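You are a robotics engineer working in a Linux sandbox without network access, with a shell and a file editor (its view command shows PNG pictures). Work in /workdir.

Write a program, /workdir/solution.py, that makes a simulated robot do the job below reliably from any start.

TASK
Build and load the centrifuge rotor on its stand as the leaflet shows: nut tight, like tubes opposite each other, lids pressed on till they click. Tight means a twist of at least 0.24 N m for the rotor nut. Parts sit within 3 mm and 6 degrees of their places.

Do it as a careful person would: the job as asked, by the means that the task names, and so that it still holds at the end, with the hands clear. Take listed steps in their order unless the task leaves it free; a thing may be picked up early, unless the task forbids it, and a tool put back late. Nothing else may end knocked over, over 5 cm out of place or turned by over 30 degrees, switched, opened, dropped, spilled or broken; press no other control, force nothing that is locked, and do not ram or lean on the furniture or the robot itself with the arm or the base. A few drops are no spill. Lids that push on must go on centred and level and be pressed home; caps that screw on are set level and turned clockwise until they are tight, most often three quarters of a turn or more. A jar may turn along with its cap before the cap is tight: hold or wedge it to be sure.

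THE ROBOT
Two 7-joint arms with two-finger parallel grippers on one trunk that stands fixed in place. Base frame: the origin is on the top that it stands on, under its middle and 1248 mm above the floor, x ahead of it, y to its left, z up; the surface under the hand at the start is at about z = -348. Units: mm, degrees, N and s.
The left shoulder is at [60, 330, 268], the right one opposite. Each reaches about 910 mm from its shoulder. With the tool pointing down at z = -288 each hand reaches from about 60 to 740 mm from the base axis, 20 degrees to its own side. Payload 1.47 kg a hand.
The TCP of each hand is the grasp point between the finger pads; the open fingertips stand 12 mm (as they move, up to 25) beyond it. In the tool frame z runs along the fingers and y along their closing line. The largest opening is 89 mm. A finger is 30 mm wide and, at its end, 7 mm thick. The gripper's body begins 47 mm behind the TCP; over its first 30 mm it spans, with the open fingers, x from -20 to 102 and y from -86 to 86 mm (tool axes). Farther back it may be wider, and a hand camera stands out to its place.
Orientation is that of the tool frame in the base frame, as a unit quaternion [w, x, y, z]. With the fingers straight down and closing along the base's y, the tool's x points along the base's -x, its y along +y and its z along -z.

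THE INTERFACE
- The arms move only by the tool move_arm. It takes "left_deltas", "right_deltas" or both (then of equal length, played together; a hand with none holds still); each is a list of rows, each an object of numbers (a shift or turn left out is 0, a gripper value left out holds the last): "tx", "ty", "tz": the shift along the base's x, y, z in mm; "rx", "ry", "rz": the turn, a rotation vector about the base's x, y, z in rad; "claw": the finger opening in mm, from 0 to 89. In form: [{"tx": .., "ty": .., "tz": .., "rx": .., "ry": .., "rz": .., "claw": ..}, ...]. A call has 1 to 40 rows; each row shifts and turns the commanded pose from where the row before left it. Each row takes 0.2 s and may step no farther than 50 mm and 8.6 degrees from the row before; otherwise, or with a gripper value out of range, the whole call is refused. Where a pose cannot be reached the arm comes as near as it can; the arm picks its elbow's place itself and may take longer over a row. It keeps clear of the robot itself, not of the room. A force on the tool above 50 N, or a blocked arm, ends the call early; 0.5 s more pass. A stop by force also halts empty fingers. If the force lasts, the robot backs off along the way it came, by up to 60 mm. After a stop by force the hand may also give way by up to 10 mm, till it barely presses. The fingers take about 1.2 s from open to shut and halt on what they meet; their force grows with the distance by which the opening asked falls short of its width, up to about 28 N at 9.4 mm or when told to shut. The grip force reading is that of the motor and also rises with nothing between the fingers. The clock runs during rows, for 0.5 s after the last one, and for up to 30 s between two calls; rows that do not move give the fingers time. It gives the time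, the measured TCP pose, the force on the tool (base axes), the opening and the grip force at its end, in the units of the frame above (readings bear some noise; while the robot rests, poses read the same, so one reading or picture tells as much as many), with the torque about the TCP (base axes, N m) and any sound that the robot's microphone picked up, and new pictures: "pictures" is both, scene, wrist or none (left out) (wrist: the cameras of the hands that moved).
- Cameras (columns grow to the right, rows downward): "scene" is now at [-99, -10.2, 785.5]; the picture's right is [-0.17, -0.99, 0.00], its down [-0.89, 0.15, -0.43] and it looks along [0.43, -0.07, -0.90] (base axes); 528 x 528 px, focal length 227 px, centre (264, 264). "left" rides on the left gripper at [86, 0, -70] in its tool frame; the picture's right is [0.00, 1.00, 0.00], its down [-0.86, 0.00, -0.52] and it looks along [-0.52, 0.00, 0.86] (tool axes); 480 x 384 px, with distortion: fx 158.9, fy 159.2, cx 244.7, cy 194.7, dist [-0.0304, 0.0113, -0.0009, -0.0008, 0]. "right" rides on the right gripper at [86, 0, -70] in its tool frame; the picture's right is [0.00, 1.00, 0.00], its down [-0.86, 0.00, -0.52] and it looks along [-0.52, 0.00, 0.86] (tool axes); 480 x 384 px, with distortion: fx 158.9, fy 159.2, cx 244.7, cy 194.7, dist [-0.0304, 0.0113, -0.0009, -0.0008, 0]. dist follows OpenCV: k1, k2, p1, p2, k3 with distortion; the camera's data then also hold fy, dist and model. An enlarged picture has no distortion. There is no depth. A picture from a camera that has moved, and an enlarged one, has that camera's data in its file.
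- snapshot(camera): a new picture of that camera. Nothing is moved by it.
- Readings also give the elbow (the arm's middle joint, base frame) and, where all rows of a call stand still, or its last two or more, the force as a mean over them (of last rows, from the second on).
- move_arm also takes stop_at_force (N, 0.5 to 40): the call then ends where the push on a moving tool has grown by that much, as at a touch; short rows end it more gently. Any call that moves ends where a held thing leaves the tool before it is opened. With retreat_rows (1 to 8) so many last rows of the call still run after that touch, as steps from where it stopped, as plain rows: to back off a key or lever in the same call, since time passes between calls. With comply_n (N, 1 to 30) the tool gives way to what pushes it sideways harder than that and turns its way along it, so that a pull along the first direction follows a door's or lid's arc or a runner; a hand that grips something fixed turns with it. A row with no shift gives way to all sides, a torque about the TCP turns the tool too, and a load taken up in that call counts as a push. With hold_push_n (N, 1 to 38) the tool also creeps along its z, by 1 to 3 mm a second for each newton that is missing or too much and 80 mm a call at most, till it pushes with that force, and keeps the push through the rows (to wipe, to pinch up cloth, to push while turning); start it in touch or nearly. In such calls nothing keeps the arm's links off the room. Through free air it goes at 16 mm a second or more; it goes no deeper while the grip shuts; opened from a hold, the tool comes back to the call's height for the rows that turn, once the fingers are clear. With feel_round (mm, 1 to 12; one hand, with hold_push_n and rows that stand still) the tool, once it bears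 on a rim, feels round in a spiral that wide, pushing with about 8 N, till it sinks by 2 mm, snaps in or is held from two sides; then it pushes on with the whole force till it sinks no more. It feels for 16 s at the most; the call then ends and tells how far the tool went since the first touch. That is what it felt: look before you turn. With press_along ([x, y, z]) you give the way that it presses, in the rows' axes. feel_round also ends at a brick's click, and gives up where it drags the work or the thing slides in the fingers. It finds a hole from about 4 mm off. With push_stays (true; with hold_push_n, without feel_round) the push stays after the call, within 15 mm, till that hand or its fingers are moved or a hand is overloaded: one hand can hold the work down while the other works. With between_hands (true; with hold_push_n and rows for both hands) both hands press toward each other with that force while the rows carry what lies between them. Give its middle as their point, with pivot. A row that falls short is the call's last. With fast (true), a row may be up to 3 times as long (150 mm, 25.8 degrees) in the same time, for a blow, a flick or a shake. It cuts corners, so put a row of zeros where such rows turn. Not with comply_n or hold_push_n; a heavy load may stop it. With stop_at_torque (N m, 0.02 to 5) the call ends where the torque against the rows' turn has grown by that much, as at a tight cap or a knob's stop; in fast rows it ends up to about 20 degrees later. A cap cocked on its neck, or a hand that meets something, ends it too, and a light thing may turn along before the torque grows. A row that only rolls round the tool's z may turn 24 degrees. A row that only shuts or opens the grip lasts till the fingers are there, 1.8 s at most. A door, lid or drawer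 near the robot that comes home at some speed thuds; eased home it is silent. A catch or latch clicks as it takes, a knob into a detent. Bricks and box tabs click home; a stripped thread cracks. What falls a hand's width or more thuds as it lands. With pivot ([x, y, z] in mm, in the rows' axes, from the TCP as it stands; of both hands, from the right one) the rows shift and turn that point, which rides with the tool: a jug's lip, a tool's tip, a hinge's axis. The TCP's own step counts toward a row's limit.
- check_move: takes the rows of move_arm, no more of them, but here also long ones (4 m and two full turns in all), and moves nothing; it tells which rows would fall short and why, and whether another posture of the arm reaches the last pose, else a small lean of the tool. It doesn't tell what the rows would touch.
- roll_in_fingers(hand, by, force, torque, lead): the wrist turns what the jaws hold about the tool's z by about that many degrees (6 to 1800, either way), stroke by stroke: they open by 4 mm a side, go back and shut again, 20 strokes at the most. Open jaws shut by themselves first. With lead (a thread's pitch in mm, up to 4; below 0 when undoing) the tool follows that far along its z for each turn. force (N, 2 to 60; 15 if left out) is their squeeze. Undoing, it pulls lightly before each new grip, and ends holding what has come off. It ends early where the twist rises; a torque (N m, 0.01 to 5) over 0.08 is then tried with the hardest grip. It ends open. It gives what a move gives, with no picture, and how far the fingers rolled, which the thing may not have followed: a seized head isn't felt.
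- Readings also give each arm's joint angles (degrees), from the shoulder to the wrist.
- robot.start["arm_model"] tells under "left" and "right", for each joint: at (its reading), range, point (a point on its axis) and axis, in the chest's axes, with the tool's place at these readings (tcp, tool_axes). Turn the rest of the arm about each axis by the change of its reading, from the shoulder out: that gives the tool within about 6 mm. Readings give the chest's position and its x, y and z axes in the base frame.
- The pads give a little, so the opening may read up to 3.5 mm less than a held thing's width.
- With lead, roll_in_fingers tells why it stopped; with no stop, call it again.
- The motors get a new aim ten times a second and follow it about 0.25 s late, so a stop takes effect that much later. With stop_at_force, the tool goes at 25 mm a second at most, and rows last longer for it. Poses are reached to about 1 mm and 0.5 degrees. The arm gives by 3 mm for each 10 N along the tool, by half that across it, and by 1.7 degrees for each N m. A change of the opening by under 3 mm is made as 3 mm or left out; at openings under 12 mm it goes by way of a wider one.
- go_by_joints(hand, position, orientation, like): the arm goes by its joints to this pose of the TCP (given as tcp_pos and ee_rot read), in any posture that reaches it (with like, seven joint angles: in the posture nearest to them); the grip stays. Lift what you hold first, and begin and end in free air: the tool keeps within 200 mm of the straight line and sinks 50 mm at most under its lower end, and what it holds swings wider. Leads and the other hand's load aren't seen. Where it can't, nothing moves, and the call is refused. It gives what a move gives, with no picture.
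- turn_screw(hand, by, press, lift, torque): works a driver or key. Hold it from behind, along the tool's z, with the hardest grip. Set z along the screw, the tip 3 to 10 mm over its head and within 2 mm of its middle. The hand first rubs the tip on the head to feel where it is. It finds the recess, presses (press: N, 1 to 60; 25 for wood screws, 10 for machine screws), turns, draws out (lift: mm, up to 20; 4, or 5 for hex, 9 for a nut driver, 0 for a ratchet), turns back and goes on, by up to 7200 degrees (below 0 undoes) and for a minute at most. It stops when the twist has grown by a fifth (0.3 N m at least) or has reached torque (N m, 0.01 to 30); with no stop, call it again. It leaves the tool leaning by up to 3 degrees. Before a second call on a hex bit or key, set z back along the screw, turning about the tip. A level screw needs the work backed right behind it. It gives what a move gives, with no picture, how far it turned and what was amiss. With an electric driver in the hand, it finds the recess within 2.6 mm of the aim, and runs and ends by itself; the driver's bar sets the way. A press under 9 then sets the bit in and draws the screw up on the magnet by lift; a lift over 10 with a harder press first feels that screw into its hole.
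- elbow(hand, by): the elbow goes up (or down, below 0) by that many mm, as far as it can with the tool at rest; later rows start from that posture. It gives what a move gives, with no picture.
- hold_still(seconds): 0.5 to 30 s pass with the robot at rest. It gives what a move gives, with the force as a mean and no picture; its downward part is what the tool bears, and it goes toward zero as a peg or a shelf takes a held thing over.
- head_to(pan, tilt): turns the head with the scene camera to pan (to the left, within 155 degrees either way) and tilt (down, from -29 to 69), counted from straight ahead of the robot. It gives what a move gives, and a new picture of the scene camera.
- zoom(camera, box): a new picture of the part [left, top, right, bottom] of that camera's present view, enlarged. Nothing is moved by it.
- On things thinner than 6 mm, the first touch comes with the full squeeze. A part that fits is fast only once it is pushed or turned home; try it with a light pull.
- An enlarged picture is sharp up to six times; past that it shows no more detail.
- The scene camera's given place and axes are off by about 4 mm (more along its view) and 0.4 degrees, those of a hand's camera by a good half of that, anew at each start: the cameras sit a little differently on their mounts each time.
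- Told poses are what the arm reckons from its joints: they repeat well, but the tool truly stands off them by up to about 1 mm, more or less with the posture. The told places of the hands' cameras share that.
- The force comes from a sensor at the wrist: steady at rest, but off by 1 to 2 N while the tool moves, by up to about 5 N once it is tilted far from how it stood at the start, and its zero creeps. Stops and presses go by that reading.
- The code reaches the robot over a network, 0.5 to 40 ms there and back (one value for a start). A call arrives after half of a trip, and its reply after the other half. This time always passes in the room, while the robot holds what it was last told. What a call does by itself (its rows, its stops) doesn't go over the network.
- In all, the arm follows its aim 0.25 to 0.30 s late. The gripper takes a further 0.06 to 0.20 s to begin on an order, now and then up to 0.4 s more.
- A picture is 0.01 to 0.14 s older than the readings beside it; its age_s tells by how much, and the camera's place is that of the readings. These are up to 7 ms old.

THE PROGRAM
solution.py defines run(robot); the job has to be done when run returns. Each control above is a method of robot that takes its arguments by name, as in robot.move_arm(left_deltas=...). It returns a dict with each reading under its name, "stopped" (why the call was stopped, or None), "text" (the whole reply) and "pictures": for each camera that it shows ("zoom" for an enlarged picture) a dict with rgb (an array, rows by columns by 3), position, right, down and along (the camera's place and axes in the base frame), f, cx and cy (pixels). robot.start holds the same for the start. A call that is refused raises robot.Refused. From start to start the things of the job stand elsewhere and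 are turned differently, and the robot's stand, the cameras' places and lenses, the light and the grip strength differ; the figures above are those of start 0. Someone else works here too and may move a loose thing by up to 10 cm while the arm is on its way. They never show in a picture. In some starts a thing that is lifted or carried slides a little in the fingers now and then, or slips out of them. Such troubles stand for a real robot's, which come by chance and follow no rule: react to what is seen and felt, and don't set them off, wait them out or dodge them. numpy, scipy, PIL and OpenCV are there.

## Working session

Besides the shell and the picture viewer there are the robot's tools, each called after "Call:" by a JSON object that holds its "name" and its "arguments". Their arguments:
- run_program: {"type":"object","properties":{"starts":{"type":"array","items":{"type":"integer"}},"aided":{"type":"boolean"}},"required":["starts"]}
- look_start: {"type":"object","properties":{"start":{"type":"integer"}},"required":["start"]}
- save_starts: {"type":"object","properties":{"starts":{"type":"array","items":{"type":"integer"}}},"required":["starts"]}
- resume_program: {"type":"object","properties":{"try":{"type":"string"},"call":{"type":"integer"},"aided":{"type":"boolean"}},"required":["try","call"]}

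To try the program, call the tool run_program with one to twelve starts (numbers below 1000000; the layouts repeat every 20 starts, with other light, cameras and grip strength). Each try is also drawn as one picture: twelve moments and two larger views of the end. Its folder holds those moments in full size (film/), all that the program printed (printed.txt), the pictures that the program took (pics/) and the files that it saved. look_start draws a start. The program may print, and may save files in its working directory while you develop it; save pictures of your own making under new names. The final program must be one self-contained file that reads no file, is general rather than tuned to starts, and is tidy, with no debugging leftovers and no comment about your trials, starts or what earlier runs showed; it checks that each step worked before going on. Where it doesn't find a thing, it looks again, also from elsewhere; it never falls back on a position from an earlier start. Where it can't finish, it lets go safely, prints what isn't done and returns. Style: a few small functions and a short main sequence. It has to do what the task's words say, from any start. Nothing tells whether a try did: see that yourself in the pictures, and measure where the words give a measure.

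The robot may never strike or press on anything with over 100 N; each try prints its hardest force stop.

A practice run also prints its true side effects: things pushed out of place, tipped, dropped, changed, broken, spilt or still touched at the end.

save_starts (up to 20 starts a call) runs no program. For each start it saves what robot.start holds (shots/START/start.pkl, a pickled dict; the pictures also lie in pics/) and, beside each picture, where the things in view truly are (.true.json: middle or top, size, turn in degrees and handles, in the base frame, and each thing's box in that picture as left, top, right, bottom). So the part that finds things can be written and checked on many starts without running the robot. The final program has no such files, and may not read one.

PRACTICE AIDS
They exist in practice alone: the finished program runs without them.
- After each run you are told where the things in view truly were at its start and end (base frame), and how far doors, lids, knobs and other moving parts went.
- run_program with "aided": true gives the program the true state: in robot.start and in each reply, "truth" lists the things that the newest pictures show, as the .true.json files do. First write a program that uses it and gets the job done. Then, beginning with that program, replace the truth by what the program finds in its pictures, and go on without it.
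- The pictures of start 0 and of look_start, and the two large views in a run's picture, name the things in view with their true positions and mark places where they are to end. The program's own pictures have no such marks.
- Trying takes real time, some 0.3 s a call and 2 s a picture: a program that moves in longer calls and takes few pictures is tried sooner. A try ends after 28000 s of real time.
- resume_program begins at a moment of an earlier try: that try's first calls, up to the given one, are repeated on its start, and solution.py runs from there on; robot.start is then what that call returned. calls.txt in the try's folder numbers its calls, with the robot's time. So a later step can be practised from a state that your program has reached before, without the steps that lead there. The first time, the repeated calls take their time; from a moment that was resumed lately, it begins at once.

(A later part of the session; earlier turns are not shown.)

```bash
cd /workdir && cat src/d_arm.py
```

```text
# ---------------------------------------------------------------- the arms

OPEN = 89
CLEAR_HEIGHT = 138
TRAVEL_HEIGHT = 310
HARDEST_PUSH = 39
SIDEWAYS_GIVE = 0.15
JOINT_WEIGHTS = np.array([1, 1, 1, 1, 0.7, 1, 0.4])


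def finger_reach(opening):
    """How far the fingertips stand beyond the TCP; the fingers swing on links."""
    return np.sqrt(57 ** 2 - (opening / 2 - 7) ** 2) - 32


def hand_spheres(tools, opening):
    """Centres and radii of spheres that cover the hand, for one or more tool poses; the fingertips' are smallest."""
    tip, pad = finger_reach(opening), opening / 2
    half = [(x, pad + 3.5, tip - 4.5, 4.5) for x in (-11, 0, 11)]
    half += [(x, pad + 7, tip - z, 9) for x in (-7, 7) for z in (17, 29, 41)]
    half += [(0, pad + 22, tip - 56, 13), (0, pad + 34, tip - 70, 13), (0, 20, -100, 35)]
    half += [(x, y, -62, 15) for x in (-16, 16) for y in (12, 38)]
    middle = [(90, 0, -82, 22), (55, 0, -105, 14), (-40, 0, -92, 22), (-40, 0, -114, 22)]
    wrist = [(0, 0, -z, 42) for z in (150, 190, 230, 265)]
    spheres = np.array(half + [(x, -y, z, r) for x, y, z, r in half] + middle + wrist)
    return spheres[:, :3] @ np.swapaxes(tools[..., :3, :3], -1, -2) + tools[..., None, :3, 3], spheres[:, 3]


@dataclass
class Room:
    """The bench, the shelf beside it and the robot's own columns."""
    bench: float
    edge: float
    free_side: int
    shelf_top: float
    columns: list

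    @property
    def outward(self):
        return 90 - 90 * self.free_side

    def depth(self, pose):
        """How far in front of the shelf's edge a pose is."""
        return self.free_side * (pose[..., 0, 3] - self.edge)

    def roomy(self, pose):
        """The place (x, y) nearest to a pose that is well away from the shelf and the columns."""
        place = pose[:2, 3] + (self.free_side * max(180 - self.depth(pose), 0), 0)
        for *centre, radius, _ in self.columns:
            place += unit(place - centre) * max(radius + 145 - np.linalg.norm(place - centre), 0)
        return place

    def gaps(self, centres, radii, posts=()):
        """Clearance of sphere sets from the shelf and from upright posts (x, y, radius, top)."""
        def from_corner(beside, above):
            return np.hypot(beside.clip(0), above.clip(0)) + np.maximum(beside, above).clip(max=0)
        x, y, z = np.moveaxis(centres, -1, 0)
        found = [from_corner(self.free_side * (x - self.edge), z - self.shelf_top)]
        found += [from_corner(np.hypot(x - px, y - py) - r, z - top) for px, py, r, top in posts]
        return (np.array(found) - radii).min(-1)


class Chain:
    """Kinematics of one arm, for many postures (rows of joint angles in radians) at once."""

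    def __init__(self, start, side):
        model = start["arm_model"][side]
        chest = frame(np.array(start["chest axes"]).T, start["chest position"])
        self.zero, self.limits = np.radians(model["at"]), np.radians(model["range"]).T
        self.points = apply(chest, model["point"])
        self.axes = unit(np.array(model["axis"]) @ chest[:3, :3].T)
        self.tool = chest @ frame(np.array(model["tool_axes"]).T, model["tcp"])

    def forward(self, joints):
        """Tool poses, and a point and a direction for each joint's axis."""
        pose = np.tile(np.eye(4), (len(joints), 1, 1))
        points, axes = [], []
        for point, axis, change in zip(self.points, self.axes, (joints - self.zero).T):
            points.append(pose[:, :3, :3] @ point + pose[:, :3, 3])
            axes.append(pose[:, :3, :3] @ axis)
            cross, change = np.cross(np.eye(3), axis), change[:, None, None]
            pose[:, :3, :3] @= np.eye(3) + np.sin(change) * cross + (1 - np.cos(change)) * (cross @ cross)
            pose[:, :3, 3] = points[-1] - pose[:, :3, :3] @ point
        return pose @ self.tool, np.stack(points, 1), np.stack(axes, 1)

    def solve(self, poses, joints):
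        """Postures near `joints` for the poses, and which of them reach."""
        joints = np.array(joints, float)
        poses = np.broadcast_to(poses, (len(joints), 4, 4))
        todo = np.arange(len(joints))
        for _ in range(30):
            tool, points, axes = self.forward(joints[todo])
            off = Rotation.from_matrix(poses[todo, :3, :3] @ tool[:, :3, :3].transpose(0, 2, 1))
            miss = np.hstack([poses[todo, :3, 3] - tool[:, :3, 3], 300 * off.as_rotvec()])
            rates = np.concatenate([np.cross(axes, tool[:, None, :3, 3] - points), 300 * axes], 2)
            square = rates.transpose(0, 2, 1) @ rates + 100 * np.eye(6)
            step = (rates @ np.linalg.solve(square, miss[..., None]))[..., 0]
            step /= np.maximum(1, np.abs(step).max(1, keepdims=True) / 0.4)
            joints[todo] = np.clip(joints[todo] + step, self.limits[0] + 0.1, self.limits[1] - 0.1)
            todo = todo[np.abs(miss).max(1) > 1]
            if not len(todo):
                break
        return joints, ~np.isin(np.arange(len(joints)), todo)

    def seeds(self, pose):
        """Elbow-up postures toward the pose, with the forearm rolled by various amounts."""
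        first, last = self.axes[0, 2], self.forward(np.zeros((1, 7)))[2][0, 6, 2]
        way = pose[:2, 3] - self.points[0, :2]
        heading = np.arctan2(way[1], way[0])
        roll = np.radians([0, 80, -80, 155, -155])
        seeds = np.tile(np.radians([0., 35, 0, 125, 0, 20, 0]), (len(roll), 1))
        seeds[:, 0], seeds[:, 4] = heading * np.sign(first), roll
        yaw = np.arctan2(pose[1, 0], pose[0, 0])
        seeds[:, 6] = (np.sign(last) * (yaw - heading) - roll + np.pi) % (2 * np.pi) - np.pi
        return seeds

    def forearm_spheres(self, joints):
        _, points, axes = self.forward(joints)
        wrist, across = points[:, 5], axes[:, 5]
        back = axes[:, 4] * np.sign(((points[:, 3] - wrist) * axes[:, 4]).sum(1))[:, None]
        return np.stack([wrist + a * across + b * back for a, b in FOREARM[:, :2]], 1), FOREARM[:, 2]

    def strain(self, joints):
        """How awkward postures are: near the joints' ends, stretched out or far from the arm's plane."""
        room = np.minimum(joints - self.limits[0], self.limits[1] - joints)
        stretched = (np.radians(50) - joints[:, 3]).clip(0)
        return (60 * (0.35 - room).clip(0) ** 2).sum(1) + 60 * stretched ** 2 + joints[:, 2::2] ** 2 @ [1, 0.25, 0.1]


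FOREARM = np.array([(-30, 0, 50), (30, 0, 50), (-25, 60, 48), (25, 60, 48), (0, 130, 55), (0, 200, 55)], float)


class Arm:
    def __init__(self, robot, side):
        self.robot, self.side, self.chain = robot, side, Chain(robot.start, side)
        self.sign = 1 if side == "left" else -1
        self.room = self.stand = self.held = self.source = None
        self.clicked = False
        self.note(robot.start)
        picture = robot.start["pictures"][side]
        self.mount = inverse(self.pose) @ camera_pose(picture)
        self.lens, self.size = (picture["f"], picture["cx"], picture["cy"]), picture["rgb"].shape[1::-1]
        self.correction = np.eye(4)

    def note(self, reply):
        """Takes in the readings of a reply."""
        w, x, y, z = reply[self.side + "_ee_rot"]
        self.pose = frame(Rotation.from_quat([x, y, z, w]).as_matrix(), reply[self.side + "_tcp_pos"])
        self.joints = np.radians(reply[self.side + "_joint angles"])
        self.opening, self.force = reply[self.side + "_width"], np.array(reply[self.side + "_ft_force"])
        self.clicked |= "snap" in reply.get("text", "")
        if self.held and ("left the tool" in reply["text"] or self.opening < self.held.shape.width / 2):
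            name, self.held = self.held.shape.name, None
            raise Setback(f"the {name} slipped out of the fingers")
        return reply

    def rows(self, rows, **options):
        return self.note(self.robot.move_arm(**{self.side + "_deltas": rows}, **options))

    def move(self, pose, step=35, **options):
        """Goes straight to the pose. Returns why it stopped short, or None."""
        way = pose[:3, 3] - self.pose[:3, 3]
        spin = Rotation.from_matrix(pose[:3, :3] @ self.pose[:3, :3].T).as_rotvec()
        count = int(max(np.linalg.norm(way) / step, np.linalg.norm(spin) / 0.12)) + 1
        row = dict(zip(("tx", "ty", "tz", "rx", "ry", "rz"), (np.r_[way, spin] / count).tolist()))
        for done in range(0, count, 40):
            if stopped := self.rows([row] * min(40, count - done), **options)["stopped"]:
                return stopped

    def glide(self, pose, **options):
        """Goes straight to the pose through what should be free air."""
        for _ in range(2):
            stopped = self.move(pose, **options)
            if stopped:
                raise Setback(f"the {self.side} hand was stopped: {stopped}")
            if np.linalg.norm(self.pose[:3, 3] - pose[:3, 3]) < 3:
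                return
        raise Setback(f"the {self.side} hand doesn't reach {pose[:3, 3].round()}")

    def lower(self, pose, force=6):
        """Goes gently toward the pose till something bears. Returns how far above the pose that is."""
        self.move(pose, step=5, stop_at_force=force)
        return self.pose[2, 3] - pose[2, 3]

    def press_till_click(self):
        """Pushes down harder and harder, steering against the arm's sideways give, and then eases off."""
        start = aim = self.pose[:3, 3]
        while not self.clicked and self.force[2] < HARDEST_PUSH and aim[2] > start[2] - 60:
            row = [*(start[:2] - self.pose[:2, 3] + SIDEWAYS_GIVE * self.force[:2]), -2]
            aim = aim + row
            if self.move(shift(*row) @ self.pose):
                return
        self.move(shift(*(self.pose[:3, 3] - aim)) @ self.pose)

    def claw(self, opening):
        self.rows([{"claw": float(min(opening, OPEN))}, {}])

    def look(self, point, radius):
        """An enlarged picture of what lies within `radius` of the point."""
        box = zoom_box(self.pose @ self.mount, self.lens, self.size, point, radius)
        view = View(self.robot.zoom(camera=self.side, box=box)["pictures"]["zoom"], self.correction)
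        view.blockers = [(self.pose, finger_solids(self.opening))]
        return view

    def clearance(self, joints, posts=()):
        """Room between the hand or forearm and the shelf or the posts, for each posture."""
        posts = [*self.room.columns, *posts]
        return np.minimum(self.room.gaps(*hand_spheres(self.chain.forward(joints)[0], OPEN), posts).min(0),
                          self.room.gaps(*self.chain.forearm_spheres(joints), posts).min(0) - 8)

    def postures(self, poses, posts=()):
        """For each pose, several postures and their costs."""
        seeds = np.array([[self.joints, *self.chain.seeds(pose)] for pose in poses])
        joints, reached = self.chain.solve(np.repeat(poses, seeds.shape[1], 0), seeds.reshape(-1, 7))
        gap = self.clearance(joints, posts)
        cost = self.chain.strain(joints) + ((30 - gap).clip(0) / 8) ** 2
        cost += 0.1 * ((joints - self.joints) ** 2).sum(1)
        return joints.reshape(seeds.shape), np.where(reached & (gap > 0), cost, np.inf).reshape(seeds.shape[:2])

    def reach_costs(self, poses, posts=()):
        return self.postures(poses.reshape(-1, 4, 4), posts)[1].min(1).reshape(poses.shape[:-2])

    def effort(self, starts, ends):
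        """Costs of joint moves, which must keep the tool high, about upright and clear of the shelf."""
        joints = (starts + np.linspace(0, 1, 16)[:, None, None] * (ends - starts)).reshape(-1, 7)
        tools, gaps = self.chain.forward(joints)[0].reshape(16, -1, 4, 4), self.clearance(joints).reshape(16, -1)
        upright = tools[..., 2, 2] < (tools[[0, -1], :, 2, 2].max(0) + 0.1).clip(-0.75)
        high = tools[..., 2, 3] > self.room.bench + TRAVEL_HEIGHT - 18
        risk = np.where(upright & high, ((35 - gaps).clip(0) / 10) ** 2, np.inf)
        risk[:, gaps.min(0) < np.minimum(gaps[0], gaps[-1]).clip(max=15) - 2] = np.inf
        return (0.2 + np.abs((ends - starts) * JOINT_WEIGHTS).max(1)) * (1 + risk.mean(0))

    def route(self, goal):
        """Postures that lead to the posture `goal`, if need be by way of the free air over the bench."""
        stops = np.array([self.joints, goal])
        if self.effort(stops[:1], stops[1:])[0] > 1.3 * (0.2 + np.abs((goal - self.joints) * JOINT_WEIGHTS).max()):
            random = np.random.default_rng(0)
            mixes = self.joints + random.uniform(0, 1, (36, 7)) * (goal - self.joints)
            poses = np.array([at(pointing_down(bearing(pose[:3, 1]) + 90), pose[:3, 3]) for pose in self.chain.forward(mixes)[0]])
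            poses[:, 0, 3] += self.room.free_side * (random.uniform(120, 320, 36) - self.room.depth(poses)).clip(0)
            poses[:, 2, 3] = self.room.bench + TRAVEL_HEIGHT + random.uniform(0, 110, 36)
            stops = np.vstack([stops, self.chain.solve(poses, mixes)[0]])
        costs = np.zeros((len(stops), len(stops)))
        i, j = np.triu_indices(len(stops), 1)
        costs[i, j] = self.effort(stops[i], stops[j])
        totals, following = dijkstra(costs, directed=False, indices=1, return_predecessors=True)
        found, here = [], 0
        while here != 1 and np.isfinite(totals[0]):
            start, end = stops[here], stops[here := following[here]]
            found += list(np.linspace(start, end, int(np.abs((end - start) * JOINT_WEIGHTS).max() / 0.6) + 2)[1:])
        return found

    def ascent(self, pose, joints):
        """Postures from a pose up to travel height, bearing off into free room once above the loose parts."""
        (x, y, z), room = pose[:3, 3], self.room
        hanging = z - (pose @ self.held.pose)[2, 3] if self.held else 0
        clear = max(z, room.bench + CLEAR_HEIGHT + max(hanging, 25))
        top = *room.roomy(pose), max(z, room.bench + TRAVEL_HEIGHT)
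        found = [joints]
        for start, end in pairwise(np.array([(x, y, z), (x, y, clear), top])):
            for place in np.linspace(start, end, int(np.linalg.norm(end - start) / 80 + 0.95) + 1)[1:]:
                found.append(self.chain.solve(at(pose, place), found[-1:])[0][0])
        return found

    def follow(self, postures, splits=3):
        """Goes through the postures by the joints, in shorter legs where a leg is refused."""
        for joints in postures:
            pose = self.chain.forward(joints[None])[0][0]
            x, y, z, w = Rotation.from_matrix(pose[:3, :3]).as_quat().tolist()
            try:
                reply = self.robot.go_by_joints(hand=self.side, position=pose[:3, 3].tolist(),
                                                orientation=[w, x, y, z], like=np.degrees(joints).tolist())
            except self.robot.Refused:
                if not splits:
                    raise
                self.follow([(self.joints + joints) / 2, joints], splits - 1)
                continue
            if self.note(reply)["stopped"]:
                raise Setback(f"the {self.side} arm was stopped on its way: {reply['stopped']}")

    def travel(self, pose, lift=0, posts=()):
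        """Goes over everything to `lift` above the pose, in a posture that can go on down to it."""
        end = shift(z=lift) @ pose
        (options,), (costs,) = self.postures([pose], posts)
        for goal in options[np.argsort(costs)][:np.isfinite(costs).sum()]:
            try:
                self.follow(self.ascent(self.pose, self.joints)[1:])
                descent = self.ascent(end, self.chain.solve(end, [goal])[0][0])[::-1]
                route = self.route(descent[0])
                if route:
                    self.follow(route + descent[1:])
                    return self.glide(end)
            except self.robot.Refused:
                continue
        raise Setback(f"the {self.side} arm finds no way to {pose[:3, 3].round()}")

    def easiest(self, poses, dislike=0):
        return poses[np.argmin(self.reach_costs(np.array(poses)) + dislike)]

    def inspect(self, point, radius, distance, turns, lean=0, beside=(0, 0)):
        """A picture of the point from that far, with the camera at one of the `turns` from the open side."""
        poses = [pointing_down(self.room.outward + yaw, lean) for yaw in turns]
        poses = [at(pose, point - apply(pose @ self.mount, (*beside, distance))) for pose in poses]
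        self.travel(self.easiest(poses, 0.2 * np.arange(len(poses))))
        if self.opening < OPEN - 5:
            self.claw(OPEN)
        return self.look(point, radius)

    def release(self, shape):
        """Lets go and draws the fingers back along themselves till they are clear of the part."""
        self.held = None
        self.claw(shape.width + 14)
        self.glide(self.pose @ shift(z=-45), step=15)

    def park(self):
        """Waits high up at its own side of the bench; farther out if the robot stands on the bench itself."""
        room = self.room
        place = room.edge + 250 * room.free_side, (500 if room.free_side > 0 else 740) * self.sign, room.bench + 380
        if np.linalg.norm(self.pose[:3, 3] - place) > 20:
            self.travel(self.easiest([at(pointing_down(yaw), place) for yaw in range(0, 360, 45)]))
```

```bash
cd /workdir && cat src/e_bench.py
```

```text
# ---------------------------------------------------------------- finding things

SHELF_RISE = 348
LEAFLET = [block((-100, depth), (-225, 225), (0, top)) for depth, top in ((127, 10), (87, 70), (47, 130))]
STAND_VIEWS = ((0, 0, 190), (-85, 0, 210), (85, 0, 210), (40, -18, 200), (-40, 18, 230))


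def stand_guesses(view, levels):
    guesses = [spot for level in levels for spot in view.spots(STAND, level)]
    return sorted(guesses, key=lambda spot: -spot.rating)


def find_stand(robot):
    """The stand as the head camera sees it, and the picture in which it was found."""
    pan, tilt = robot.start["head pan, tilt"]
    for aside in (0, 25, -25):
        reply = robot.head_to(pan=pan + aside, tilt=tilt) if aside else robot.start
        picture = reply["pictures"]["scene"]
        scene, tried = View(picture), []
        for guess in stand_guesses(scene, range(-500, 150, 50)):
            pixel = scene.project(guess.middle())
            if len(tried) < 6 and all(np.linalg.norm(pixel - other) > 20 for other in tried):
                tried.append(pixel)
                box = zoom_box(scene.pose, (scene.f, *scene.centre), scene.size, guess.middle(), 190)
                view = View(robot.zoom(camera="scene", box=box)["pictures"]["zoom"])
                for closer in stand_guesses(view, range(-500, 150, 25))[:3]:
                    pivot = at(view.pose, closer.pose[:3, 3])
                    pose = view.fit(STAND, closer.pose, (10, 10, 90, 0, 0, 0), pivot)
                    stand = view.rated(STAND, view.fit(STAND, pose, (3, 3, 25, 0, 0, 0), pivot))
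                    if stand.rating > 0.4:
                        return stand.pose, scene
    raise Defeat("the stand is not to be seen")


def find_room(scene, stand):
    """Finds the shelf's edge: the step from shade to light on the way from the stand to the shelf."""
    x, y, bench = stand[:3, 3]
    free_side = 1 if bench < -SHELF_RISE / 2 else -1
    xs, ys = x - free_side * np.arange(100, 480, 2), y + np.arange(-300, 300, 4)
    strip = np.dstack([*np.meshgrid(xs, ys), np.full((len(ys), len(xs)), bench + SHELF_RISE)])
    light = np.log(sample(scene.tone, scene.project(strip)).mean(2) + 12)
    edge = xs[1 + (light[:, 2:] - light[:, :-2]).clip(-0.06, 0.06).mean(0).argmax()]
    columns = [(60, 330, 55, 330), (60, -330, 55, 330), (0, 0, 45, 900)]
    return Room(bench, edge, free_side, bench + SHELF_RISE + 3, columns)


def refind(arm, shape, pose):
    """Looks from well above for a big part that may have been moved a little."""
    view = arm.inspect(pose[:3, 3] + 50 * Z, 200, 330, (0, 45, -45, 90, -90, 180))
    spots = [spot for spot in view.spots(shape, pose[2, 3]) if apart(spot.pose, pose) < 150]
    seen = [view.settle(shape, view.fit(shape, spot.pose, (15, 15, 25, 0, 0, 0)) if shape is STAND else spot.pose)
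            for spot in spots]
    if not any(part.rating > LIKELY for part in seen):
        raise Setback(f"the {shape.name} is not where it was")
    return aligned(max(seen, key=lambda part: part.rating).pose, pose, shape.symmetry)


def calibrate(arm, stand):
    """Finds the stand as this arm reckons, and how the hand camera really sits, from several sides."""
    stand, views = refind(arm, STAND, stand), []
    for yaw, lean, distance in STAND_VIEWS:
        with suppress(Setback):
            views.append(arm.inspect(stand[:3, 3] + 80 * Z, 65, distance, yaw + np.array([0, 20, -20, 180]), lean))
    places = [view.fit(STAND, stand, (9, 9, 9, 0, 0, 0)) for view in views]
    yaw = max(range(-45, 45, 3), key=lambda a: sum(v.support(STAND, p @ turn(Z, a))[0] for v, p in zip(views, places)))
    matches = []
    for view, place in zip(views, places):
        pose = view.fit(STAND, place @ turn(Z, yaw), (3, 3, 3, 0.4, 0.4, 3))
        points, pixels, normals = view.edges(STAND, pose)
        offsets, trust = view.offsets(pixels, normals)
        if view.support(STAND, pose)[0] > LIKELY:
            matches.append((view, apply(inverse(pose), points), pixels + offsets[:, None] * normals, normals, trust))
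    if len(matches) < 3:
        raise Setback(f"the {arm.side} hand camera doesn't see the stand well")

    def solution(values):
        return twist(values[:6]), shift(*values[6:9]) @ stand @ turn(Z, yaw + values[9])

    def misfit(values):
        correction, pose = solution(values)
        errors = [values / (3, 3, 3, 0.3, 0.3, 0.3, 9, 9, 9, 5)]
        for view, points, pixels, normals, trust in matches:
            view.pose = view.told @ correction
            errors.append(trust * ((view.project(apply(pose, points)) - pixels) * normals).sum(1))
        return np.concatenate(errors)

    rough = least_squares(misfit, np.zeros(10), loss="soft_l1").x
    arm.correction, arm.stand = solution(least_squares(misfit, rough, loss="cauchy").x)


class Workplace:
    """The two arms and what they have seen on the bench."""

    def __init__(self, robot):
        self.arms = [Arm(robot, side) for side in ("left", "right")]
        self.loose, self.built, self.rack, self.tried, self.sites = [], [], [], [], []
        self.stand, self.scene = find_stand(robot)
        self.room, self.active = find_room(self.scene, self.stand), self.arms[0]
        for arm in self.arms:
            arm.room = self.room

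    def take_bearings(self):
        """Calibrates the arms till both agree on where the stand is."""
        for _ in range(6):
            unsure = [arm for arm in self.arms if arm.stand is None or apart(arm.stand, self.stand) > 6]
            if not unsure:
                return
            with suppress(Setback):
                calibrate(self.use(unsure[0]), self.stand)
                self.stand = unsure[0].stand
                vars(self.room).update(vars(find_room(self.scene, self.stand)))
        raise Defeat("the hand cameras don't see the stand well")

    def refind_rotor(self, arm):
        marker = self.built[0] if self.built else Step(STAND)
        pose = arm.stand @ marker.seat
        moved = at(seen := refind(arm, marker.shape, pose), [*seen[:2, 3], pose[2, 3]]) @ inverse(pose)
        for owner in (self, *self.arms):
            owner.stand = moved @ owner.stand

    def use(self, arm):
        for other in self.arms:
            if other is not arm:
                other.park()
        self.active = arm
        return arm

    def missing(self, shape):
        """How many parts of the shape are not on the rotor yet."""
        return KIT[shape] - sum(step.shape is shape for step in self.built)

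    def known(self, *shapes):
        """The likeliest loose parts of the shapes."""
        ranked = sorted(self.loose, key=lambda part: -part.rating)
        return [part for shape in shapes for part in [p for p in ranked if p.shape is shape][:self.missing(shape)]]

    def near(self, part, reach=30):
        return [other for other in self.loose if np.linalg.norm(other.middle() - part.middle()) < reach]

    def forget(self, parts):
        self.loose = [part for part in self.loose if part not in parts]

    def standing_spots(self, view, shape, tilt=0):
        spots = view.spots(shape, self.room.bench + RACK_FLOOR * (shape is SLIM_TUBE), tilt)
        return [spot for spot in spots if apart(spot.pose, self.stand) > 95 and self.room.depth(spot.pose) > 10]

    def weed(self, view):
        view.blockers += self.rotor_blockers()
        self.forget([part for part in self.loose if view.refutes(part, self.loose)])

    def observe(self, view):
        """Brings the list of loose parts up to date with a picture."""
        self.weed(view)
        spots = [spot for shape in KIT if self.missing(shape) for spot in self.standing_spots(view, shape)]
        kept = [part for part in self.loose if part.tilt()]
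        for part in sorted((view.settle(spot.shape, spot.pose) for spot in spots), key=lambda part: -part.rating):
            bar = SURE if part.shape is BUCKET else LIKELY
            if part.rating > bar and not any(view.covers(other, part) for other in kept):
                kept.append(part)
                if all(rival.rating < part.rating for rival in self.near(part)):
                    self.forget(self.near(part))
                    self.loose.append(part)
        tubes = [part.pose[:2, 3] for part in self.known(SLIM_TUBE) if not part.tilt()]
        if len(tubes) == 2:
            along_rack = tubes[0] + np.linspace(-0.6, 1.6, 12)[:, None] * (tubes[1] - tubes[0])
            self.rack = [(x, y, 28, self.room.bench + 60) for x, y in along_rack]

    def site(self, depth, side):
        """The point on the bench that lies that far from the shelf's edge and to the left of the stand."""
        return np.array([self.room.edge + self.room.free_side * depth, self.stand[1, 3] + side, self.room.bench])

    def scan(self, site):
        """A wide picture of the bench round a point, taken with the nearer hand."""
        arm = self.use(self.arms[int(site[1] < self.stand[1, 3])])
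        return arm.inspect(site + 50 * Z, 230, 350, arm.sign * np.array([0, 45, -45, 90, -90, 180]), 15, (0, -75))

    def survey(self):
        for sign, depth, side in product((-1, 1), (460, 230), (170, 440)):
            with suppress(Setback):
                self.observe(self.scan(self.site(depth, sign * side)))
        self.sites = [self.stand[:3, 3], *(part.pose[:3, 3] for part in self.known(*KIT))]

    def screen(self, view):
        """Leaves out of a picture what is hidden by the rotor and the known parts."""
        view.blockers += [*self.rotor_blockers(), *((part.pose, part.shape.bulk) for part in self.known(*KIT))]

    def explained(self, view, part):
        return any(view.covers(other, part) for other in self.known(*KIT))

    def suspects(self, view, shape):
        """What may be a part of the shape that isn't known yet, standing or fallen, likeliest first."""
        self.weed(view)
        self.screen(view)
        view.blockers.append((at(turn(Z, self.room.outward), self.site(0, 0)), LEAFLET))
        spots = self.standing_spots(view, shape)
        if shape is not YOKE:
            spots += self.standing_spots(view, shape, 180) + view.lying_spots(shape, self.room.bench)
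        spots = [spot for spot in spots if not self.explained(view, spot)]
        for spot in spots:
            spot.rating = max(view.settle(shape, end, 16).rating for end in spot.ends())
        return sorted((spot for spot in spots if spot.rating > 0.4 * LIKELY), key=lambda spot: -spot.rating)

    def examine(self, suspect):
        """Looks at a suspect from both ends, and notes how it rests if it is really there."""
        arm, shape, views, trials = self.active, suspect.shape, [], []
        for end in (0, 180):
            turns = bearing(suspect.pose[:3, 2]) + end - self.room.outward + np.array([0, 20, -20, 45, -45, 90, -90])
            with suppress(Setback):
                views.append(arm.inspect(suspect.middle(), shape.height / 2 + 50, 300, turns, -10))
                self.screen(views[-1])
        for view, end, (rise, trust) in product(views, suspect.ends(), ((0, 1), (15, 0.8))):
            pose = view.settle(shape, end, 20, rise).pose
            fits = [fit for other in views if not self.explained(other, fit := other.settle(shape, pose, 3))]
            if sum(fit.rating for fit in fits) > LIKELY * len(views):
                best = likeliest(fits)
                trials.append(Part(shape, best.pose, best.rating, trust * sum(fit.evidence for fit in fits)))
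        if trials:
            self.forget(self.near(likeliest(trials)))
            self.loose.append(likeliest(trials))

    def search(self, shape):
        """Looks farther and farther round the hand's place till no part of the shape is unaccounted for."""
        here, examined = np.array([*self.active.pose[:2, 3], self.room.bench]), []
        sites = [self.site(*where) for where in product((130, 300, 470), (-540, -330, -120, 120, 330, 540))]
        for site in [here, *sorted(sites, key=lambda site: np.linalg.norm(site - here))]:
            if len(self.known(shape)) == self.missing(shape):
                break
            with suppress(Setback):
                suspects = self.suspects(self.scan(site), shape)
                for suspect in [s for s in suspects if all(np.linalg.norm(s.pose - o.pose) > 12 for o in examined)][:2]:
                    if len(self.known(shape)) < self.missing(shape):
                        examined.append(suspect)
                        self.examine(suspect)
        if not self.known(shape):
            raise Defeat(f"no {shape.name} is to be seen")

    def rotor_blockers(self, but=None):
        return [(self.stand @ step.seat, step.shape.solids) for step in self.built if step is not but]

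    def furnishings(self):
        """Posts where the rack and the leaning leaflet may be."""
        return self.rack + [(*self.site(slab[3] - 22, side)[:2], 22, self.room.bench + slab[5] + 40)
                            for slab in LEAFLET for side in range(-240, 241, 30)]

    def obstacles(self, but=()):
        """Posts that cover the rotor and the loose parts, but for some."""
        parts = [Part(STAND, self.stand), *(Part(step.shape, self.stand @ step.seat) for step in self.built)]
        return [post for part in parts + self.known(*KIT) if part not in but for post in part.posts()]

    def free_spots(self, near):
        """Roomy places on the bench, between those where parts stood, and how much each is disliked."""
        spots = np.array([0.43 * (a + b) + 0.14 * self.sites[0] for a, b in combinations(self.sites, 2)])
        spots[:, 2] = self.room.bench
        room = self.room.gaps(spots[:, None], 0, self.obstacles() + self.furnishings() + self.room.columns).min(0)
        dislike = ((120 - room).clip(0) / 20) ** 2 + np.linalg.norm(spots - near[:3, 3], axis=1) / 150
        best = np.argsort(dislike)[:16]
        return spots[best], dislike[best]
```

```bash
cd /workdir && cat src/f_job.py; cat dev/trace.py dev/rec.py
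```

```text
# ---------------------------------------------------------------- picking up and putting down

def grips(shape):
    """Tool poses in an upright part's frame, by yaw and lean, and how much each is disliked."""
    yaws, leans = np.arange(0, 360, 90 if shape is YOKE else 15), np.array([0, 10, -10, 20, -20])
    heights = shape.hold + finger_reach(shape.width) * np.cos(np.radians(leans)) + 15 * np.sin(np.radians(abs(leans)))
    poses = [[at(pointing_down(yaw, lean), height * Z) for lean, height in zip(leans, heights)] for yaw in yaws]
    trunnions_hidden = (shape is BUCKET) * 3 * np.cos(np.radians(yaws[:, None])) ** 2
    return np.array(poses), abs(leans) / 3 + trunnions_hidden


def best_rest(shape, grip):
    """How a part is put down from a grip: upright if it can, else on its side. Rated 0 if neither leaves the hand room."""
    on_side = shape.resting(90) @ turn(Z, 180 - bearing(-grip[:3, 2]))
    for rest, level in ((shape.resting(0), 90 * (shape is SLIM_TUBE)), (on_side, 0)):
        centres, radii = hand_spheres(rest @ grip, shape.width)
        if (rest @ grip)[2, 2] < -0.2 and (centres[:, 2] - radii - 8 * (radii > 10)).min() > level:
            return Part(shape, rest, 1)
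    return Part(shape, on_side)


def fallen_grips(part, bench):
    """Tool poses on a fallen part, in its frame; those are disliked that can't bring it nearer to upright."""
    shape, lying, reach = part.shape, part.tilt() == 90, finger_reach(part.shape.width)
    yaws = bearing(part.pose[:3, 2]) + np.arange(0, 360, 180 if lying else 30)
    heights = [height for height in (shape.waist, shape.height / 2, shape.height / 5) if lying or height < 45]
    poses, dislike = [], []
    for height, yaw, lean in product(heights, yaws, (-35, -25, -15, 0, 15, 30)):
        tool = at(pointing_down(yaw, lean), apply(part.pose, height * Z)) @ shift(z=11 - reach)
        tip = apply(tool, [(-15, 0, reach), (15, 0, reach)])[:, 2].min()
        poses.append(inverse(part.pose) @ shift(z=max(bench + 2.5 - tip, 0)) @ tool)
        rest = best_rest(shape, poses[-1])
        dislike.append(20 + 25 * (rest.tilt() == part.tilt()) + 6 * (height != shape.waist) if rest.rating else np.inf)
    return np.array(poses), np.array(dislike)


def hand_gaps(place, tools, opening, posts):
    near = [post for post in posts if np.linalg.norm(post[:2] - tools.reshape(-1, 4, 4)[0, :2, 3]) < 330]
    return place.room.gaps(*hand_spheres(tools, opening), near)[1:].min(0, initial=50)


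def seat_costs(arm, step, poses):
    """For each of the upright grips, how hard the seat is to reach with it."""
    costs, period = arm.reach_costs(arm.stand @ step.seat @ poses), int(len(poses) * step.shape.symmetry / 360) or 1
    return np.min([np.roll(costs, by, 0) for by in range(0, len(poses), period)], 0).clip(max=80)


def choose_grip(place, part, step, ignore=()):
    """The cost, arm and grip (tool pose in the part's frame) that suit both the part's place and its seat."""
    poses, dislike = fallen_grips(part, place.room.bench) if part.tilt() else grips(part.shape)
    tools, opening = part.pose @ poses, part.shape.width + 16
    gaps = hand_gaps(place, tools, opening, place.obstacles(but=(part, *ignore)))
    loose_gaps = hand_gaps(place, tools, opening, place.furnishings())
    dislike = dislike + ((14 - gaps).clip(0) / 2) ** 2 + ((10 - loose_gaps).clip(0, 25) / 4) ** 2
    choices = []
    for arm in place.arms:
        cost = np.where(gaps > 1, dislike, np.inf) + arm.reach_costs(tools)
        cost += seat_costs(arm, step, poses) if step and not part.tilt() else 0
        for tool in (tool for user, tool in place.tried if user is arm):
            cost += 12 * np.exp(-(((tools - tool) / (0.3, 0.3, 0.3, 20)) ** 2).sum((-1, -2)))
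            cost += 4 * (apart(tool, tools.reshape(-1, 4, 4)[0]) < 25)
        best = np.unravel_index(cost.argmin(), cost.shape)
        choices.append((cost[best], arm, poses[best]))
    return min(choices, key=lambda choice: choice[0])


def approach(place, arm, part, grip):
    """Brings the open hand over the part, looking twice on the way, and returns the part as last seen."""
    shape, tool = part.shape, part.pose @ grip
    rise = max(post[3] for post in part.posts()) + 40 - tool[2, 3]
    arm.travel(tool, max(place.room.bench + 180 - tool[2, 3], rise))
    place.observe(arm.look(part.middle(), 170))
    if not place.near(part, 8):
        raise Setback(f"the {shape.name} is not where it was")
    arm.glide(shift(z=rise) @ tool, stop_at_force=8)
    view = arm.look(part.middle(), max(shape.radius + 45, 0.7 * shape.height * bool(part.tilt())))
    view.blockers += place.rotor_blockers()
    seen, *flipped = (view.settle(shape, end) for end in part.ends())
    seen = likeliest([seen, *(other for other in flipped if other.evidence > 1.3 * seen.evidence)])
    place.forget(place.near(part))
    if seen.rating < (0.6 if part.tilt() else 1) * LIKELY:
        raise Setback(f"the {shape.name} is not where it was")
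    place.loose.append(seen)
    tool = aligned(seen.pose, part.pose, 0 if part.tilt() else shape.symmetry) @ grip
    if max(angle(tool[:3, i], (part.pose @ grip)[:3, i]) for i in (1, 2)) > 8:
        raise Setback(f"the {shape.name} is turned")
    arm.glide(shift(z=rise - 12) @ tool, stop_at_force=8)
    if arm.lower(tool) > 4:
        raise Setback(f"something is in the way of the fingers at the {shape.name}")
    return seen


def make_room(place, part, step, cost):
    """Moves the part's nearest neighbour to a free spot if its neighbours make the grip much harder."""
    neighbours = [other for other in place.near(part, 150)
                  if other in place.known(*KIT) and other is not part and other.shape is not SLIM_TUBE]
    if cost > 25 and neighbours and choose_grip(place, part, step, neighbours)[0] < cost - 25:
        set_down(place, fetch(place, [min(neighbours, key=lambda other: np.linalg.norm(other.middle() - part.middle()))]))
        raise Setback(f"there was no room round the {part.shape.name}")


def fetch(place, parts, step=None):
    """Picks up the handiest of the parts, for the step or just to move it, and returns the arm that holds it."""
    cost, arm, grip, part = min(((*choose_grip(place, part, step), part) for part in parts), key=lambda choice: choice[0])
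    shape = part.shape
    if step:
        make_room(place, part, step, cost)
    if not np.isfinite(cost):
        place.forget([part])
        raise Setback(f"the {shape.name} is out of reach")
    place.tried.append((arm, part.pose @ grip))
    place.use(arm).claw(shape.width + 16)
    arm.source = approach(place, arm, part, grip)
    place.forget([arm.source])
    arm.claw(0)
    if not -4.5 - 5 * bool(part.tilt()) < arm.opening - shape.width < 4.5:
        arm.release(shape)
        raise Setback(f"the fingers missed the {shape.name}")
    held = inverse(arm.pose) @ arm.source.pose
    arm.held = Part(shape, shift(y=-held[1, 3]) @ held)
    arm.glide(shift(z=70) @ arm.pose, step=10)
    return arm


def look_at_held(arm):
    """Measures how the part sits between the fingers, where it may have slid."""
    shape, pose = arm.held.shape, arm.pose @ arm.held.pose
    view = arm.look(apply(pose, 0.65 * shape.height * Z), max(shape.radius + 22, 0.7 * shape.height))
    pinch = apply(inverse(pose), apply(arm.pose, 12 * Z))[2]
    pivot = frame(np.column_stack([np.cross(arm.pose[:3, 1], pose[:3, 2]), arm.pose[:3, 1], pose[:3, 2]]),
                  apply(pose, pinch * Z))
    spin = 4 * bool(shape.symmetry)
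    fits = [view.fit(shape, pose, spread, pivot) for spread in ((2.5, 2.5, 2, 0.3, 0.7, spin), (6, 2, 12, 0.3, 12, spin))]
    near, far = (view.support(shape, fit)[0] for fit in fits)
    if max(near, far) > LIKELY:
        arm.held = Part(shape, inverse(arm.pose) @ fits[int(far > 1.15 * near)], max(near, far))


def put_down(place, arm, pose, posts=()):
    """Stands or lays the held part at the pose and lets go."""
    shape = arm.held.shape
    arm.travel(pose @ inverse(arm.held.pose), CLEAR_HEIGHT, posts)
    look_at_held(arm)
    tool = pose @ inverse(arm.held.pose)
    arm.glide(shift(z=CLEAR_HEIGHT) @ tool)
    if arm.lower(shift(z=-5) @ tool) > 13:
        raise Setback(f"something is in the way of the {shape.name}")
    place.loose.append(Part(shape, pose, 1))
    arm.release(shape)


def set_down(place, arm):
    """Puts the held part on a free spot of the bench: upright, or else lying so that it can be stood up next."""
    shape, grip, posts = arm.held.shape, inverse(arm.held.pose), place.obstacles() + place.furnishings()
    rest, (spots, dislike) = best_rest(shape, grip), place.free_spots(arm.pose)
    poses = np.array([[shift(*spot) @ turn(Z, yaw) @ rest.pose for yaw in range(0, 360, 30)] for spot in spots])
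    costs = dislike[:, None] + arm.reach_costs(poses @ grip, posts)
    if rest.tilt():
        righting = [at(pointing_down(bearing(pose[:3, 2]), -30), apply(pose, shape.waist * Z) + 15 * Z)
                    for pose in poses.reshape(-1, 4, 4)]
        costs += arm.reach_costs(np.reshape(righting, poses.shape), posts).clip(max=100)
    put_down(place, arm, poses.reshape(-1, 4, 4)[costs.argmin()], posts)


def empty_hand(place, arm):
    """Puts back what the hand holds; failing that, lowers it till it bears and lets go there."""
    if arm.held:
        with suppress(Setback):
            put_down(place, arm, arm.source.pose)
    if arm.held:
        arm.lower(at(arm.pose, [*arm.pose[:2, 3], place.room.bench]))
        arm.release(arm.held.shape)


# ---------------------------------------------------------------- the job

HOVER = 178
ATTEMPTS = 14
NUT_TORQUE = 0.35
NUT_PITCH = 1.25


@dataclass(eq=False)
class Step:
    """A part to be put on an earlier one (or the stand), at `offset` in that one's frame.

    `proud` is how far above its place it comes to rest before it is screwed or pressed home.
    `put` is where it has been put, in the stand's frame.
    """
    shape: Shape
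    base: "Step" = None
    offset: np.ndarray = None
    proud: float = 0
    put: np.ndarray = None

    @property
    def seat(self):
        if self.put is not None:
            return self.put
        return self.base.seat @ self.offset if self.base else np.eye(4)


def leaflet():
    stand = Step(STAND)
    yoke, nut = Step(YOKE, stand, shift(z=84)), Step(NUT, stand, shift(z=112), proud=7.5)
    buckets = [Step(BUCKET, yoke, turn(Z, 90 * i) @ shift(71.5, 0, -54)) for i in (0, 2, 1, 3)]
    adapters = [Step(shape, bucket, shift(z=4))
                for shape, bucket in zip(2 * [SLIM_ADAPTER] + 2 * [WIDE_ADAPTER], buckets)]
    tubes = [Step(shape, adapter, shift(z=5)) for shape, adapter in zip(2 * [SLIM_TUBE] + 2 * [WIDE_TUBE], adapters)]
    lids = [Step(LID, bucket, shift(z=82), proud=3) for bucket in buckets]
    return [yoke, nut, *buckets, *adapters, *tubes, *lids]


def measure(place, arm, step, spread):
    """A part of the rotor as the hand camera sees it from where the hand is."""
    shape, pose = step.shape, arm.stand @ step.seat
    view = arm.look(apply(pose, 0.8 * shape.height * Z), shape.radius + 30)
    view.blockers += place.rotor_blockers(but=step)
    if arm.held:
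        view.blockers.append((arm.pose @ arm.held.pose, arm.held.shape.bulk))
    pose = view.fit(shape, pose, (*spread, 0, 0, 2 * bool(shape.symmetry)))
    return Part(shape, pose, view.support(shape, pose)[0])


def hover(place, arm, step):
    """Carries the part to above its seat and returns its goal as the hand camera sees it."""
    seat, shape = arm.stand @ step.seat, step.shape
    tools = np.array([seat @ turn(Z, yaw) @ inverse(arm.held.pose) for yaw in range(0, 360, shape.symmetry or 15)])
    others = [post for post in place.obstacles() if np.linalg.norm(post[:2] - seat[:2, 3]) > 60]
    tool = arm.easiest(tools, ((12 - hand_gaps(place, tools, arm.opening, others)).clip(0) / 2) ** 2)
    back = -35 * np.cross(tool[:3, 1], -Z)
    arm.travel(shift(*back[:2]) @ tool, HOVER - step.seat[2, 3])
    look_at_held(arm)
    base = measure(place, arm, step.base, (5, 5, 0.7))
    if base.rating < LIKELY:
        empty_hand(place, arm)
        place.refind_rotor(arm)
        raise Setback(f"the {base.shape.name} is not where it was")
    return aligned(base.pose @ step.offset, arm.pose @ arm.held.pose, shape.symmetry)


def lower_into_seat(arm, step, goal):
    """Lowers the part till it bears and tells whether it has come to its resting place."""
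    tool, entry = goal @ inverse(arm.held.pose), step.base.shape.height - step.offset[2, 3]
    arm.glide(shift(z=HOVER - step.seat[2, 3]) @ tool)
    for height in (entry + 12, entry + 4, step.proud - 6):
        if arm.lower(shift(z=height) @ tool, force=8) > 2:
            break
    height = arm.pose[2, 3] - tool[2, 3]
    if step.shape is BUCKET and 2 < height < 7:
        arm.lower(shift(z=-6) @ tool, force=16)
    elif step.proud + 3 < height < entry + 2:
        arm.rows([{}] * 10, hold_push_n=10, feel_round=3, press_along=[0, 0, -1])
    return arm.pose[2, 3] - tool[2, 3] < step.proud + 3


def insert(place, arm, step):
    """Puts the held part in its seat, pushing a lid on, and lets go."""
    for _ in range(3):
        goal = hover(place, arm, step)
        step.put = inverse(arm.stand) @ goal
        for hand in place.arms:
            hand.clicked = False
        if lower_into_seat(arm, step, goal):
            if step.shape is LID:
                arm.press_till_click()
            return arm.release(step.shape)
        step.put = None
    raise Setback(f"the {step.shape.name} doesn't go in")


def deliver(place, step):
    """Brings a part to the step's seat, or a fallen one nearer to being upright."""
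    place.search(step.shape)
    arm = fetch(place, place.known(step.shape), step)
    if arm.source.tilt() and (step.shape is not SLIM_TUBE or best_rest(SLIM_TUBE, inverse(arm.held.pose)).tilt()):
        set_down(place, arm)
    else:
        insert(place, arm, step)


def check_seat(place, step, proud):
    """Makes sure that the part sits in its seat, at most `proud` too high, and notes just where."""
    arm, shape, seat = place.active, step.shape, place.active.stand @ step.seat
    arm.claw(OPEN)
    for turns in ((), (0, 45, -45, 180), (90, -90, 135, -135)):
        if turns:
            arm.inspect(apply(seat, shape.height * Z), 100, 230, turns)
        seen = measure(place, arm, step, (4, 4, 6 + proud))
        if seen.rating > SURE and seen.pose[2, 3] - seat[2, 3] < proud + 2.5:
            step.put = inverse(arm.stand) @ at(seen.pose, [*seen.pose[:2, 3], seat[2, 3]])
            return
    step.put = None
    if seen.rating > SURE:
        place.loose.append(seen)
    raise Setback(f"the {shape.name} doesn't sit in its place")


def reach_for(place, step):
    """Brings an open hand, pointing straight down, round the part that rests on its seat. Returns the arm."""
    shape, choices = step.shape, []
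    for arm in place.arms:
        spot = apply(arm.stand @ step.seat, (step.proud + shape.hold + finger_reach(shape.width + 12)) * Z)
        tools = np.array([at(pointing_down(yaw), spot) for yaw in range(0, 360, 30)])
        costs = arm.reach_costs(tools) + 20 * (arm is not place.active)
        choices.append((costs.min(), arm, tools[costs.argmin()]))
    _, arm, tool = min(choices, key=lambda choice: choice[0])
    place.use(arm).travel(tool, 40)
    arm.claw(shape.width + 12)
    if arm.lower(tool) > 4:
        raise Setback(f"something is in the way of the fingers at the {shape.name}")
    return arm


def tighten(place, step):
    arm = reach_for(place, step)
    for _ in range(5):
        reply = arm.note(arm.robot.roll_in_fingers(hand=arm.side, by=1080, torque=NUT_TORQUE, lead=NUT_PITCH))
        if "rose to the torque asked for" in reply["text"]:
            return arm.release(NUT)
    raise Setback("the nut doesn't come tight")


def press_home(place, step):
    """Takes a fresh grip on a lid that hasn't clicked and pushes again; failing that, it counts as a loose part."""
    arm = reach_for(place, step)
    arm.claw(0)
    arm.press_till_click()
    arm.release(LID)
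    if not arm.clicked:
        place.loose.append(Part(LID, arm.stand @ step.seat @ shift(z=step.proud), 1))
        step.put = None
        raise Setback("the lid doesn't click")


def secure(place, step):
    """Checks the part that was put in its seat, and screws or presses it home."""
    if step.shape is not LID or not place.active.clicked:
        check_seat(place, step, step.proud)
    if step.shape is LID and not place.active.clicked:
        press_home(place, step)
    if step.shape is NUT:
        tighten(place, step)
        check_seat(place, step, 0)
    place.built.append(step)


def complete(place, step):
    for _ in range(ATTEMPTS):
        try:
            if step.put is None:
                empty_hand(place, place.active)
                deliver(place, step)
            if step.put is not None:
                return secure(place, step)
        except Setback as setback:
            print(f"Trying again: {setback}.")
            step.put = None if place.active.held else step.put
    raise Defeat(f"the {step.shape.name} could not be put in its place")


def run(robot):
    steps, place = leaflet(), None
    try:
        place = Workplace(robot)
        place.take_bearings()
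        place.survey()
        for step in steps:
            complete(place, step)
    except (Defeat, Setback, robot.Refused) as trouble:
        left = [step.shape.name for step in steps if not place or step not in place.built]
        print(f"Not finished: {trouble}. Still to be put on the rotor: {', '.join(left)}.")
    for arm in place.arms if place else ():
        with suppress(Setback, robot.Refused):
            empty_hand(place, arm)
            arm.park()
np.set_printoptions(suppress=True,precision=2,linewidth=220)
_NAMES={'rotor stand':STAND,'rotor yoke':YOKE,'rotor nut':NUT,'rotor bucket':BUCKET,'slim bore adapter':SLIM_ADAPTER,'wide bore adapter':WIDE_ADAPTER,'slim culture tube':SLIM_TUBE,'wide culture tube':WIDE_TUBE,'bucket lid':LID}
_R=[None]
_print=print
def print(*a):
    if str(a[0]).startswith('Not fin'): _print(*a)
    if str(a[0]).startswith('Trying'): return
    with open('log.txt','a') as f: _print(*a,file=f)
def _six(p): return np.r_[p[:3,3],Rotation.from_matrix(p[:3,:3]).as_rotvec(degrees=True)]
def _f(v):
    if isinstance(v,np.ndarray): return str(_six(v)) if v.shape==(4,4) else (str(v) if v.size<8 else '..')
    if isinstance(v,Part): return f'<{v.shape.name} {_six(v.pose)} r{v.rating:.2f}>'
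    if isinstance(v,Step): return f'[{v.shape.name}]'
    if isinstance(v,Shape): return v.name
    if isinstance(v,Arm): return v.side
    if isinstance(v,float): return '%.2f'%v
    if isinstance(v,(tuple,list)): return '('+' '.join(_f(x) for x in v)+')' if len(v)<7 and not any(isinstance(x,tuple) and len(x)==2 for x in v) else ('('+' '.join(_f(x) for x in v[:4])+')' if isinstance(v[0],Part) else '')
    if isinstance(v,(int,str)) or v is None: return str(v)
    return ''
def _wrap(owner,name,after=None):
    fn=owner[name] if isinstance(owner,dict) else getattr(owner,name)
    def w(*a,**k):
        r=_R[0]; old=r.tag; r.tag=name
        try: out=fn(*a,**k)
        finally: r.tag=old
        print(f'#{r.n} {name}',_f(a),'->',_f(out),after(*a) if after else ''); return out
    if isinstance(owner,dict): owner[name]=w
    else: setattr(owner,name,w)
_g=globals()
_wrap(_g,'find_stand'); _wrap(_g,'refind'); _wrap(_g,'calibrate',lambda a,s:f'corr {_six(a.correction)} stand {_six(a.stand)} edge {a.room.edge:.1f}')
_wrap(Workplace,'survey',lambda p,*a:'\n   '+'\n   '.join(_f(x)+('' if x in p.known(x.shape) else ' extra') for x in sorted(p.loose,key=lambda x:x.shape.name)))
_wrap(Workplace,'suspects'); _wrap(Workplace,'examine',lambda p,s:_f(p.near(s,70)))
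_wrap(_g,'approach'); _wrap(_g,'put_down')
_wrap(_g,'fetch',lambda p,*s:' '.join(f'{_f(a.held)} w{a.opening} q{np.degrees(a.joints).round()}' for a in p.arms if a.held))
_wrap(_g,'look_at_held',lambda a:_f(a.held)); _wrap(_g,'measure',lambda p,a,s,sp:'nominal '+_f(a.stand@s.seat))
_wrap(_g,'lower_into_seat',lambda a,s,g:'short %.1f'%((a.pose@a.held.pose)[2,3]-g[2,3]-s.proud))
for _n in ('tighten','press_home','reach_for'): _wrap(_g,_n)
_si=Setback.__init__
def _sinit(s,*a): print(f'#{_R[0].n} !!',*a); _si(s,*a)
Setback.__init__=_sinit
_run=run
_steps=leaflet()
def leaflet(): return _steps[_RESUME[1]:_RESUME[2]] if _RESUME else _steps
_complete=complete
def complete(place,step):
    i=_steps.index(step)
    _pk.dump(dict(n=_R[0].n,loose=[(p.shape.name,p.pose,p.rating) for p in place.loose],seats=[s.put for s in _steps],sites=place.sites,active=place.arms.index(place.active),rack=place.rack,stand=place.stand,room=vars(place.room),
        arms=[(a.correction,a.stand,a.mount,a.lens,a.size) for a in place.arms],start={k:v for k,v in place.arms[0].robot.start.items()}),open(f'state{i}.pkl','wb'))
    print(f'== step {i} {step.shape.name} at call {_R[0].n}')
    return _complete(place,step)
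try: _RESUME
except NameError: _RESUME=None
if _RESUME:
    def _init(s,robot):
        d=_pk.load(open(f'/workdir/{_RESUME[0]}/state{_RESUME[1]}.pkl','rb')); robot.start=d['start']; robot.n=d['n']
        s.arms=[Arm(robot,x) for x in ('left','right')]; now=robot.hold_still(seconds=0.5); s.room=Room(**d['room']); s.stand=d['stand']; s.rack=d['rack']; s.tried=[]; s.sites=d['sites']; s.active=s.arms[d['active']]
        for a,x in zip(s.arms,d['arms']): a.correction,a.stand,a.mount,a.lens,a.size=x; a.room=s.room; a.note(now)
        names={x.name:x for x in KIT}; s.loose=[Part(names[n],p,r) for n,p,r in d['loose']]; s.built=_steps[:_RESUME[1]]
        for st,seat in zip(_steps,d['seats']): st.put=seat
        s.survey=s.take_bearings=lambda:None
    Workplace.__init__=_init
def run(robot):
    _R[0]=Rec(robot)
    try: _run(_R[0])
    except Exception as e:
        import traceback; print(traceback.format_exc()); _print('CRASH',repr(e)[:200]); raise SystemExit(1)
    finally: _print('calls',_R[0].n,'real',round(_tm.time()-_R[0].t0),'cpu',round(_tm.process_time()))
import pickle as _pk, time as _tm
class Rec:
    """dev: records pictures + truth."""
    def __init__(s, robot):
        s.r=robot; s.Refused=robot.Refused; s.start=robot.start; s.log=[]; s.tag=''; s.state={}; s.n=0; s.t0=_tm.time(); s._t=None
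    def __getattr__(s, name):
        f=getattr(s.r,name)
        def call(**k):
            try: r=f(**k)
            except s.Refused as e: print(f'#{s.n} refused',name,e); raise
            s.n+=1; s.truth=r.get('truth') or getattr(s,'_t',None); s._t=s.truth
            s.state.update({a:b for a,b in r.items() if a.startswith(('left_','right_','time'))})
            with open('state.txt','a') as o: o.write(f"{s.n} {name} {s.tag} {r.get('time')} "+' '.join(str(r.get(a+b)) for a in ('left','right') for b in ('_tcp_pos','_width','_finger_force','_ft_force'))+'\n')
            odd=[l for l in r['text'].split('\n') if name!='zoom' and not l.startswith(('left','right','chest','head','time','hardest','stops')) and 'as much as was asked' not in l and l.strip()]
            if odd: print(f'#{s.n}   {name}:',' | '.join(odd)[:400])
            for cam,p in (r.get('pictures') or {}).items():
                p=dict(p); p['rgb']=cv2.imencode('.png',p['rgb'])[1]
                with open('rec.pkl','ab') as o: _pk.dump(dict(n=s.n,tag=s.tag,cam=k.get('camera',cam),pic=p,truth=r.get('truth'),state=dict(s.state)),o)
            return r
        return call
```

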